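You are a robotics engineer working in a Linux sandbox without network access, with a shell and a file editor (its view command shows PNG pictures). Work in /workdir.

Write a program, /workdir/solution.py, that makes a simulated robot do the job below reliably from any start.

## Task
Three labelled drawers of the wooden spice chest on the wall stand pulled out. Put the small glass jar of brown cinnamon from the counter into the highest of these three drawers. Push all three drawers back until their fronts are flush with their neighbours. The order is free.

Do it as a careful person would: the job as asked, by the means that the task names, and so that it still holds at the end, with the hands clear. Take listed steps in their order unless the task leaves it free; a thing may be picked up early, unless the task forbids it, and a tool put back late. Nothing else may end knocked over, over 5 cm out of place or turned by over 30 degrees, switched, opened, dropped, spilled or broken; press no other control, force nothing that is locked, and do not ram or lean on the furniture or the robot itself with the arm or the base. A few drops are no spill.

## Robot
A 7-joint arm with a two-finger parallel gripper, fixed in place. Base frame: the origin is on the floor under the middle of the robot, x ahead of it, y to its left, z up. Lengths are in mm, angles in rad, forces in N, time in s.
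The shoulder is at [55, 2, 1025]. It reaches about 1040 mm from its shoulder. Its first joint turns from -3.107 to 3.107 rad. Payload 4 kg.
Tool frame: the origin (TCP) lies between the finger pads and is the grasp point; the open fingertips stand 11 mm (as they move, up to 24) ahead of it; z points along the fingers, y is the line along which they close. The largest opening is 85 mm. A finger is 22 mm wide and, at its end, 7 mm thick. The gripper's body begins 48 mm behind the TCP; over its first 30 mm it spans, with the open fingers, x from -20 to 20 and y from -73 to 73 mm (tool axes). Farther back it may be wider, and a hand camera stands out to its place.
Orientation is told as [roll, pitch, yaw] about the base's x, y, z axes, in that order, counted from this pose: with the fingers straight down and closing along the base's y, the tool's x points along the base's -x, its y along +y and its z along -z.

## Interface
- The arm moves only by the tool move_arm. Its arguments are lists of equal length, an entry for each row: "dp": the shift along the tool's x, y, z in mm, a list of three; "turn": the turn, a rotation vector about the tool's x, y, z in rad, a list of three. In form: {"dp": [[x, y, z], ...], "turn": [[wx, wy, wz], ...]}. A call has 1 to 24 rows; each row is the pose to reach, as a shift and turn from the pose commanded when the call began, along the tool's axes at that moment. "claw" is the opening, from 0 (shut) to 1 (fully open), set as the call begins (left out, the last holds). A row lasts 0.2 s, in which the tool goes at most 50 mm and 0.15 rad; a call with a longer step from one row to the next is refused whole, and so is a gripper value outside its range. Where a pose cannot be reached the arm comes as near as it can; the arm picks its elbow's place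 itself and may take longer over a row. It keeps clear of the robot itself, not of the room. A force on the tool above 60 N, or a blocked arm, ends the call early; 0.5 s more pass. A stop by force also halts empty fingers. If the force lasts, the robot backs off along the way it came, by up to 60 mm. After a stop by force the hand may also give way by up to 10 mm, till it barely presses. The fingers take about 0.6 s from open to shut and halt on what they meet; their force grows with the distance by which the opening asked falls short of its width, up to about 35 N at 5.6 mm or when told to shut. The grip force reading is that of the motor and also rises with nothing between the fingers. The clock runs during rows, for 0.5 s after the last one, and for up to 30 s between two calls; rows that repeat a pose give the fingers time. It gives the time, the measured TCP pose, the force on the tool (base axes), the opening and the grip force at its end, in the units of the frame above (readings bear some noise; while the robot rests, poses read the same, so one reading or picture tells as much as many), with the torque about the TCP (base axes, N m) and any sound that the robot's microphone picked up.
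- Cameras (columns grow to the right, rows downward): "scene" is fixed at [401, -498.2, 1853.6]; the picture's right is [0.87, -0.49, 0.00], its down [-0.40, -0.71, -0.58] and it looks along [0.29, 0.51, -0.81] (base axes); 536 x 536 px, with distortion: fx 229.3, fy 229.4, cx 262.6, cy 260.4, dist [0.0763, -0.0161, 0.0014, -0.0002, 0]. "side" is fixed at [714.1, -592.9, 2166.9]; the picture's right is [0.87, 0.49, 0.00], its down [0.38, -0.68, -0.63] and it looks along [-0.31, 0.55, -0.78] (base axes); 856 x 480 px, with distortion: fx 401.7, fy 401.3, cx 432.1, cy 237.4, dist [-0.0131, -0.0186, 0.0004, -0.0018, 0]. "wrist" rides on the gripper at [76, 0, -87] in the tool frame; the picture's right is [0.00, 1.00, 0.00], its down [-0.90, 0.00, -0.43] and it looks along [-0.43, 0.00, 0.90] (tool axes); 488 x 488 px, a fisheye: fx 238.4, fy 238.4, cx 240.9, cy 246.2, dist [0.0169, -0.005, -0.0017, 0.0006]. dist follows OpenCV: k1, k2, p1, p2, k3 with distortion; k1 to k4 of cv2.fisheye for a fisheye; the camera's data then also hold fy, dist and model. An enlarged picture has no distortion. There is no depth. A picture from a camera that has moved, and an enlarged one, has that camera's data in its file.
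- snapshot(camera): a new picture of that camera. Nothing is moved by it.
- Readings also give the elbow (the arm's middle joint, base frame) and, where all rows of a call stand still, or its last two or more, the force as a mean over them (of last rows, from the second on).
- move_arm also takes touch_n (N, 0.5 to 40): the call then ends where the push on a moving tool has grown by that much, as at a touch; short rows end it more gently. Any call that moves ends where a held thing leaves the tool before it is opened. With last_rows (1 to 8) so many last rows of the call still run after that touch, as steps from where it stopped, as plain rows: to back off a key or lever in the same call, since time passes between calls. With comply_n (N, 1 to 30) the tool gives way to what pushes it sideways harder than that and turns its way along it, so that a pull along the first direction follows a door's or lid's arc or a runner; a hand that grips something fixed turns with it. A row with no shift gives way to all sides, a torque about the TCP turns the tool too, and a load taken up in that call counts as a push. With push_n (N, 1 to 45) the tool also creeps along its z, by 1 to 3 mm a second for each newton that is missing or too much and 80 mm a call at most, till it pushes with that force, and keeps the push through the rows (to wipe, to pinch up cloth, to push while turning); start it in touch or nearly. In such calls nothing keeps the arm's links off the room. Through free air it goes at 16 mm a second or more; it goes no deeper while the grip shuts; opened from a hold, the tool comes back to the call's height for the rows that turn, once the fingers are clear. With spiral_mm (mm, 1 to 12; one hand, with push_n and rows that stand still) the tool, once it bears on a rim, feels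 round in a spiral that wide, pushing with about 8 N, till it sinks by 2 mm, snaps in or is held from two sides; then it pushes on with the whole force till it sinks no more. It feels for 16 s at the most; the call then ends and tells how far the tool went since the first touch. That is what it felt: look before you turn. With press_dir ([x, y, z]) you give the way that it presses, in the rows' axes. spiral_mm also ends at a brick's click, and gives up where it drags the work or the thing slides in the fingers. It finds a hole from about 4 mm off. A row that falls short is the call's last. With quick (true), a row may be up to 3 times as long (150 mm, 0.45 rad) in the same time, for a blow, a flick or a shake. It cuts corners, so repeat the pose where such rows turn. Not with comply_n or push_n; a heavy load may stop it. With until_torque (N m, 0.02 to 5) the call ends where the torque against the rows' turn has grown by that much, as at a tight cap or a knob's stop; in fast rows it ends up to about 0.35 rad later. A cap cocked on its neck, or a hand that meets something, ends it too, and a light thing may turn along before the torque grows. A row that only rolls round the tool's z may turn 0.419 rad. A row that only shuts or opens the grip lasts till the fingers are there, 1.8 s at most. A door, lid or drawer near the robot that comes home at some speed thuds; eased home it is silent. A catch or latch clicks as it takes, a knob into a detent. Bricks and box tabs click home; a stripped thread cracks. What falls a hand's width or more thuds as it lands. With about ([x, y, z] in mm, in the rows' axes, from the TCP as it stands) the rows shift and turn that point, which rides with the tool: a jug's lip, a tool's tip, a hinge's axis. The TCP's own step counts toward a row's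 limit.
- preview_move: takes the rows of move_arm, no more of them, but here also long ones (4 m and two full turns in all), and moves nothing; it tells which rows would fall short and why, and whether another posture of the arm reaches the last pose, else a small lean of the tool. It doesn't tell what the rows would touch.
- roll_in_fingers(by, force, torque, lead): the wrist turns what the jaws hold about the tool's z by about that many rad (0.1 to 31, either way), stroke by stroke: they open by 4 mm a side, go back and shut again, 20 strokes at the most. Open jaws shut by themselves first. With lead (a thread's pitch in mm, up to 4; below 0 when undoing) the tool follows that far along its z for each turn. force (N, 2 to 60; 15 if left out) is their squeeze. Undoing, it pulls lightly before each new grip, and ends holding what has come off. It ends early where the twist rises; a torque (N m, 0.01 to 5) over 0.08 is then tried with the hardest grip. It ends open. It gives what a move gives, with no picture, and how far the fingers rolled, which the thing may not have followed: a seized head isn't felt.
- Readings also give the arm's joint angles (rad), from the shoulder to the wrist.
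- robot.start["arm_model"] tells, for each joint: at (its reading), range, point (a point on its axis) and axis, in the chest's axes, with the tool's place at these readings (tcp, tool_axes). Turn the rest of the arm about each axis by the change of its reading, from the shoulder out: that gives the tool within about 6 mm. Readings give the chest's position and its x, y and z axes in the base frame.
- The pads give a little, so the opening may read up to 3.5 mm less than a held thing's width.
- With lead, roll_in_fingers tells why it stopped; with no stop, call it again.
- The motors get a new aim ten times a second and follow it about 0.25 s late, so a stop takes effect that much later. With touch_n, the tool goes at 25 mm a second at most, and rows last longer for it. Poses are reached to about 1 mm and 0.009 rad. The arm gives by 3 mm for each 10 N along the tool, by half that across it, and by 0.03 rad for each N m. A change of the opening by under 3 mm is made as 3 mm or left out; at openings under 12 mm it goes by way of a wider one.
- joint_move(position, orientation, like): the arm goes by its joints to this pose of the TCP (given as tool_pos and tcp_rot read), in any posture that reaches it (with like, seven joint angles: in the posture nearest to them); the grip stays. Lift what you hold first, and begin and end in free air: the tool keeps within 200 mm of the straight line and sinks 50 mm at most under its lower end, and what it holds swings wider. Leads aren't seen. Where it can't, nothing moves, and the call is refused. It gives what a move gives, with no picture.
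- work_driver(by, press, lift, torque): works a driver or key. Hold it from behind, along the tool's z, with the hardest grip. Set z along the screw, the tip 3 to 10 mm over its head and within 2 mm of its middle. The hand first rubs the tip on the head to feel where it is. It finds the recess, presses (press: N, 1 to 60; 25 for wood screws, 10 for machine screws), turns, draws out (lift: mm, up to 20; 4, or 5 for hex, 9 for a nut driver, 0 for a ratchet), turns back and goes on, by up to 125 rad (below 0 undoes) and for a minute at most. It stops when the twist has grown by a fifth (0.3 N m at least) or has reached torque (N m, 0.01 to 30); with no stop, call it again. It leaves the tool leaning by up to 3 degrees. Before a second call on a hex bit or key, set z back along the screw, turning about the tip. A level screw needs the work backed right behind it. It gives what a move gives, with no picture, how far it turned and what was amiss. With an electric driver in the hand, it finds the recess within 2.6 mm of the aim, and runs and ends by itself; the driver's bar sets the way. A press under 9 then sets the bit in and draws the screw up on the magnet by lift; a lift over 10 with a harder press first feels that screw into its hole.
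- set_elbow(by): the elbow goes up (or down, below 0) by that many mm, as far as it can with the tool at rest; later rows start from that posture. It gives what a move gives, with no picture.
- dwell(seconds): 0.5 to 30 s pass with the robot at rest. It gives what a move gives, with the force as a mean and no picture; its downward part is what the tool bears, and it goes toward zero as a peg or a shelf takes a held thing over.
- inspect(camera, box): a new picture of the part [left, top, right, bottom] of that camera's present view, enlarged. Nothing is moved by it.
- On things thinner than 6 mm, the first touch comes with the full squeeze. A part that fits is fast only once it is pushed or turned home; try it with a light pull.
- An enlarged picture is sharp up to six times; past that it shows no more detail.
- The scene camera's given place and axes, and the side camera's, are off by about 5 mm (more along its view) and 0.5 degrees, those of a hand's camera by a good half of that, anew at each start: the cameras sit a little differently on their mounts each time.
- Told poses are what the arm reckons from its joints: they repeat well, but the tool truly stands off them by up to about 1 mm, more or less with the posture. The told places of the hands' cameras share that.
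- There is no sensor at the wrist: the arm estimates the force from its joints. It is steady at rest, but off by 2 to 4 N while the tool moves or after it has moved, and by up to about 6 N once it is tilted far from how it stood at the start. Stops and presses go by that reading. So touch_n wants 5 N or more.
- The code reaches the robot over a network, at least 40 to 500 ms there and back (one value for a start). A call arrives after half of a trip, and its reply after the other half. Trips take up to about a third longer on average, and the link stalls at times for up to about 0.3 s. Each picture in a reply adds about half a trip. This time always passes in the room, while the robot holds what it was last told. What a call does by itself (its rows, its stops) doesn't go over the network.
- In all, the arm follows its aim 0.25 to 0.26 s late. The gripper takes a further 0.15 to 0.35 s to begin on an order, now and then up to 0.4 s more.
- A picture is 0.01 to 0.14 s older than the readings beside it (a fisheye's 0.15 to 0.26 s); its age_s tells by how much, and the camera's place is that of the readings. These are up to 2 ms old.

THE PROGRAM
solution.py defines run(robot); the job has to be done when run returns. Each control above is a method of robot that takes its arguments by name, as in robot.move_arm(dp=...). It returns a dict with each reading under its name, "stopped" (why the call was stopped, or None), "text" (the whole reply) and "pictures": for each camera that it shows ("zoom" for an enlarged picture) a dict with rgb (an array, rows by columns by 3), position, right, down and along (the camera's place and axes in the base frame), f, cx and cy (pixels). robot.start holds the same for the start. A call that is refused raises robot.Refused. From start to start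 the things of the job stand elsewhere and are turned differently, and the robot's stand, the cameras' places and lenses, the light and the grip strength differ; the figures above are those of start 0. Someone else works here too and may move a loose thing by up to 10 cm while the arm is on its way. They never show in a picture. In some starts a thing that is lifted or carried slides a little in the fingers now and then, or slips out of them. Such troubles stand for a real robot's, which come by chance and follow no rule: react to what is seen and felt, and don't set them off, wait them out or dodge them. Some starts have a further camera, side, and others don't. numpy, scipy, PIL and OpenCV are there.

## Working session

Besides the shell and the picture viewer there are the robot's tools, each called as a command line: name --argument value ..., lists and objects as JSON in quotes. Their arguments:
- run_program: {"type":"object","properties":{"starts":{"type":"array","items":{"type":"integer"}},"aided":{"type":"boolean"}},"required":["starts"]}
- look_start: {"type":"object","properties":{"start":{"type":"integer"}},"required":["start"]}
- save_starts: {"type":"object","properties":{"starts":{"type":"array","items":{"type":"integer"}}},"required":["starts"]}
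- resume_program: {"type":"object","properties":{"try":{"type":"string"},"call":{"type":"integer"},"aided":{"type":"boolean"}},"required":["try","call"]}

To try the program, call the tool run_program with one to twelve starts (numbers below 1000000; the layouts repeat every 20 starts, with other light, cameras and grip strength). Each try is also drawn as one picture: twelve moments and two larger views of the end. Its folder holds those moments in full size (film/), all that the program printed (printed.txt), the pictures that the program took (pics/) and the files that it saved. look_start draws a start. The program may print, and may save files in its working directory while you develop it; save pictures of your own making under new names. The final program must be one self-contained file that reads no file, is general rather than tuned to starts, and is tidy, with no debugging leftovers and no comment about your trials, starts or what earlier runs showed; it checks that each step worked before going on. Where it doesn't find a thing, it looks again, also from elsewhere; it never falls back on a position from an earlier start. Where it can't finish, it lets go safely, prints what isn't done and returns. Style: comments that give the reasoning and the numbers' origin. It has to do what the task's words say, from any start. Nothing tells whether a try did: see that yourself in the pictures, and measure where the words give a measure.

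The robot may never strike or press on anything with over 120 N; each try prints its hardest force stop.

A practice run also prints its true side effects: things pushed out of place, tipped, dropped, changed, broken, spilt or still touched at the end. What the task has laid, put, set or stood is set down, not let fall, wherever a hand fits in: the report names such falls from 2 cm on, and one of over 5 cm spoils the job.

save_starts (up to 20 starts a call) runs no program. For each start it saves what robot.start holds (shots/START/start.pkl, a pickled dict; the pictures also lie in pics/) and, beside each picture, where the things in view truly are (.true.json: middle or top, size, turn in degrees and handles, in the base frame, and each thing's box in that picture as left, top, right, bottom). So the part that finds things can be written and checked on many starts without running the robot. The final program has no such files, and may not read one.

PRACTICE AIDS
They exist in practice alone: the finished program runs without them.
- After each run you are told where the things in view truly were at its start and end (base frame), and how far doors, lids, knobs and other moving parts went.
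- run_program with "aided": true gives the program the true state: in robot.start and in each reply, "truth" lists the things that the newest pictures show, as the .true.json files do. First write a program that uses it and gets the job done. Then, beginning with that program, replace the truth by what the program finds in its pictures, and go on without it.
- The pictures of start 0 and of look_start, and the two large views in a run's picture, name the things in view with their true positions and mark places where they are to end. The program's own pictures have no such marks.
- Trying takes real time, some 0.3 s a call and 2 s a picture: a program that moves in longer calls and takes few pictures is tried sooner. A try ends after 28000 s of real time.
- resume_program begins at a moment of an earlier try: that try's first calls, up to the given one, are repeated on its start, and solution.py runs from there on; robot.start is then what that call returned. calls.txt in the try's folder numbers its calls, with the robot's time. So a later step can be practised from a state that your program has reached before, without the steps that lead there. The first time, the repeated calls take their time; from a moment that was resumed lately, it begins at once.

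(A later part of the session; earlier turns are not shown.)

resume_program --try "031_start519" --call 77 --aided true

```text
start 519: the program ran to its end; ended at 135 s after 1 calls; force stops 0; side effects: spice is still touched; picture: runs/032_start519/film.png
truly, at the start (base frame, mm): cinnamon jar middle [50.0, -600.0, 909.0], turned 166.0 degrees; cinnamon drawer middle [611.0, 175.0, 1290.0], slid to 120.0 (shut 0.0, open 125.0); sugar drawer middle [651.0, -125.0, 1182.0], slid to 80.0 (shut 0.0, open 125.0); walnut drawer middle [631.0, 25.0, 1074.0], slid to 100.0 (shut 0.0, open 125.0); walnut middle [636.0, 10.0, 1062.0], turned -88.0 degrees; walnut middle [637.0, 66.0, 1062.0], turned -103.0 degrees; sugar cube middle [654.0, -103.0, 1161.0], turned -84.0 degrees; sugar cube middle [683.0, -102.0, 1161.0], turned -70.0 degrees; sage drawer middle [731.0, 25.0, 1182.0], slid to 0.0 (shut 0.0, open 125.0); bay leaf drawer middle [731.0, -125.0, 1074.0], slid to 0.0 (shut 0.0, open 125.0); aniseed drawer middle [731.0, 25.0, 1290.0], slid to 0.0 (shut 0.0, open 125.0); mahlab drawer middle [731.0, -125.0, 1290.0], slid to 0.0 (shut 0.0, open 125.0); linden drawer middle [731.0, 175.0, 1182.0], slid to 0.0 (shut 0.0, open 125.0); garlic drawer middle [731.0, 175.0, 1074.0], slid to 0.0 (shut 0.0, open 125.0); tea drawer middle [731.0, -275.0, 1182.0], slid to -0.0 (shut 0.0, open 125.0); clove drawer middle [731.0, -275.0, 1074.0], slid to 0.0 (shut 0.0, open 125.0)
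truly, at the end (base frame, mm): cinnamon jar middle [629.0, 178.0, 1305.0], turned -108.0 degrees; cinnamon drawer middle [606.0, 175.0, 1290.0], slid to 125.0 (shut 0.0, open 125.0); sugar drawer middle [731.0, -125.0, 1182.0], slid to -0.0 (shut 0.0, open 125.0); walnut drawer middle [731.0, 25.0, 1074.0], slid to -0.0 (shut 0.0, open 125.0); linden drawer middle [731.0, 175.0, 1182.0], slid to 0.0 (shut 0.0, open 125.0); aniseed drawer middle [731.0, 25.0, 1290.0], slid to 0.0 (shut 0.0, open 125.0); sage drawer middle [731.0, 25.0, 1182.0], slid to 0.0 (shut 0.0, open 125.0); garlic drawer middle [731.0, 175.0, 1074.0], slid to 0.0 (shut 0.0, open 125.0); walnut middle [737.0, 66.0, 1062.0], turned -103.0 degrees; mahlab drawer middle [731.0, -125.0, 1290.0], slid to 0.0 (shut 0.0, open 125.0); walnut middle [736.0, 10.0, 1062.0], turned -88.0 degrees; sugar cube middle [734.0, -103.0, 1161.0], turned -84.0 degrees; sugar cube middle [763.0, -102.0, 1161.0], turned -70.0 degrees; bay leaf drawer middle [731.0, -125.0, 1074.0], slid to 0.0 (shut 0.0, open 125.0)
truly, parts that move: cinnamon drawer slides from 0 (shut) to 125 (open) mm: 120 at the start, 120 to 125 on the way, 125 at the end; sugar drawer slides from 0 (shut) to 125 (open) mm: 80 at the start, -0 to 80 on the way, -0 at the end; walnut drawer slides from 0 (shut) to 125 (open) mm: 100 at the start, -0 to 100 on the way, -0 at the end; sage drawer slides from 0 (shut) to 125 (open) mm: 0 at the start, 0 to 0 on the way, 0 at the end; bay leaf drawer slides from 0 (shut) to 125 (open) mm: 0 at the start, 0 to 0 on the way, 0 at the end; aniseed drawer slides from 0 (shut) to 125 (open) mm: 0 at the start, 0 to 0 on the way, 0 at the end; mahlab drawer slides from 0 (shut) to 125 (open) mm: 0 at the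 start, 0 to 0 on the way, 0 at the end; linden drawer slides from 0 (shut) to 125 (open) mm: 0 at the start, 0 to 0 on the way, 0 at the end
{'time': 134.8, 'tool_pos': [628.2, 178.5, 1335.6], 'contact_force': [0.1, -2.0, -1.0], 'grip_width': 47.2, 'stopped': "stopped in row 8: the force on the tool changed by as much as was asked; the commanded pose now lies on the row's line, as far along as the tool got"}
[('cinnamon jar', [629.0, 178.0, 1305.0], 0, None), ('cinnamon drawer', [606.0, 175.0, 1290.0], None, 125.0)]
```

```bash
cd /workdir && cp dev/good5.py solution.py && cmp solution.py runs/031_start519/solution.py && echo restored
```

```text
restored
```

```bash
cd /workdir && for d in runs/030_start* runs/031_start*; do cmp -s solution.py $d/solution.py && echo same || echo DIFFERENT; done | sort | uniq -c; cat runs/030_start*/printed.txt runs/031_start*/printed.txt | sort | uniq -c; python -m py_compile solution.py && grep -cE "truth|pickle|open\(|_log" solution.py; wc -l solution.py
```

```text
     20 same
     20 The jar stands in the highest drawer, and the three drawers are flush.
0
1198 solution.py
```

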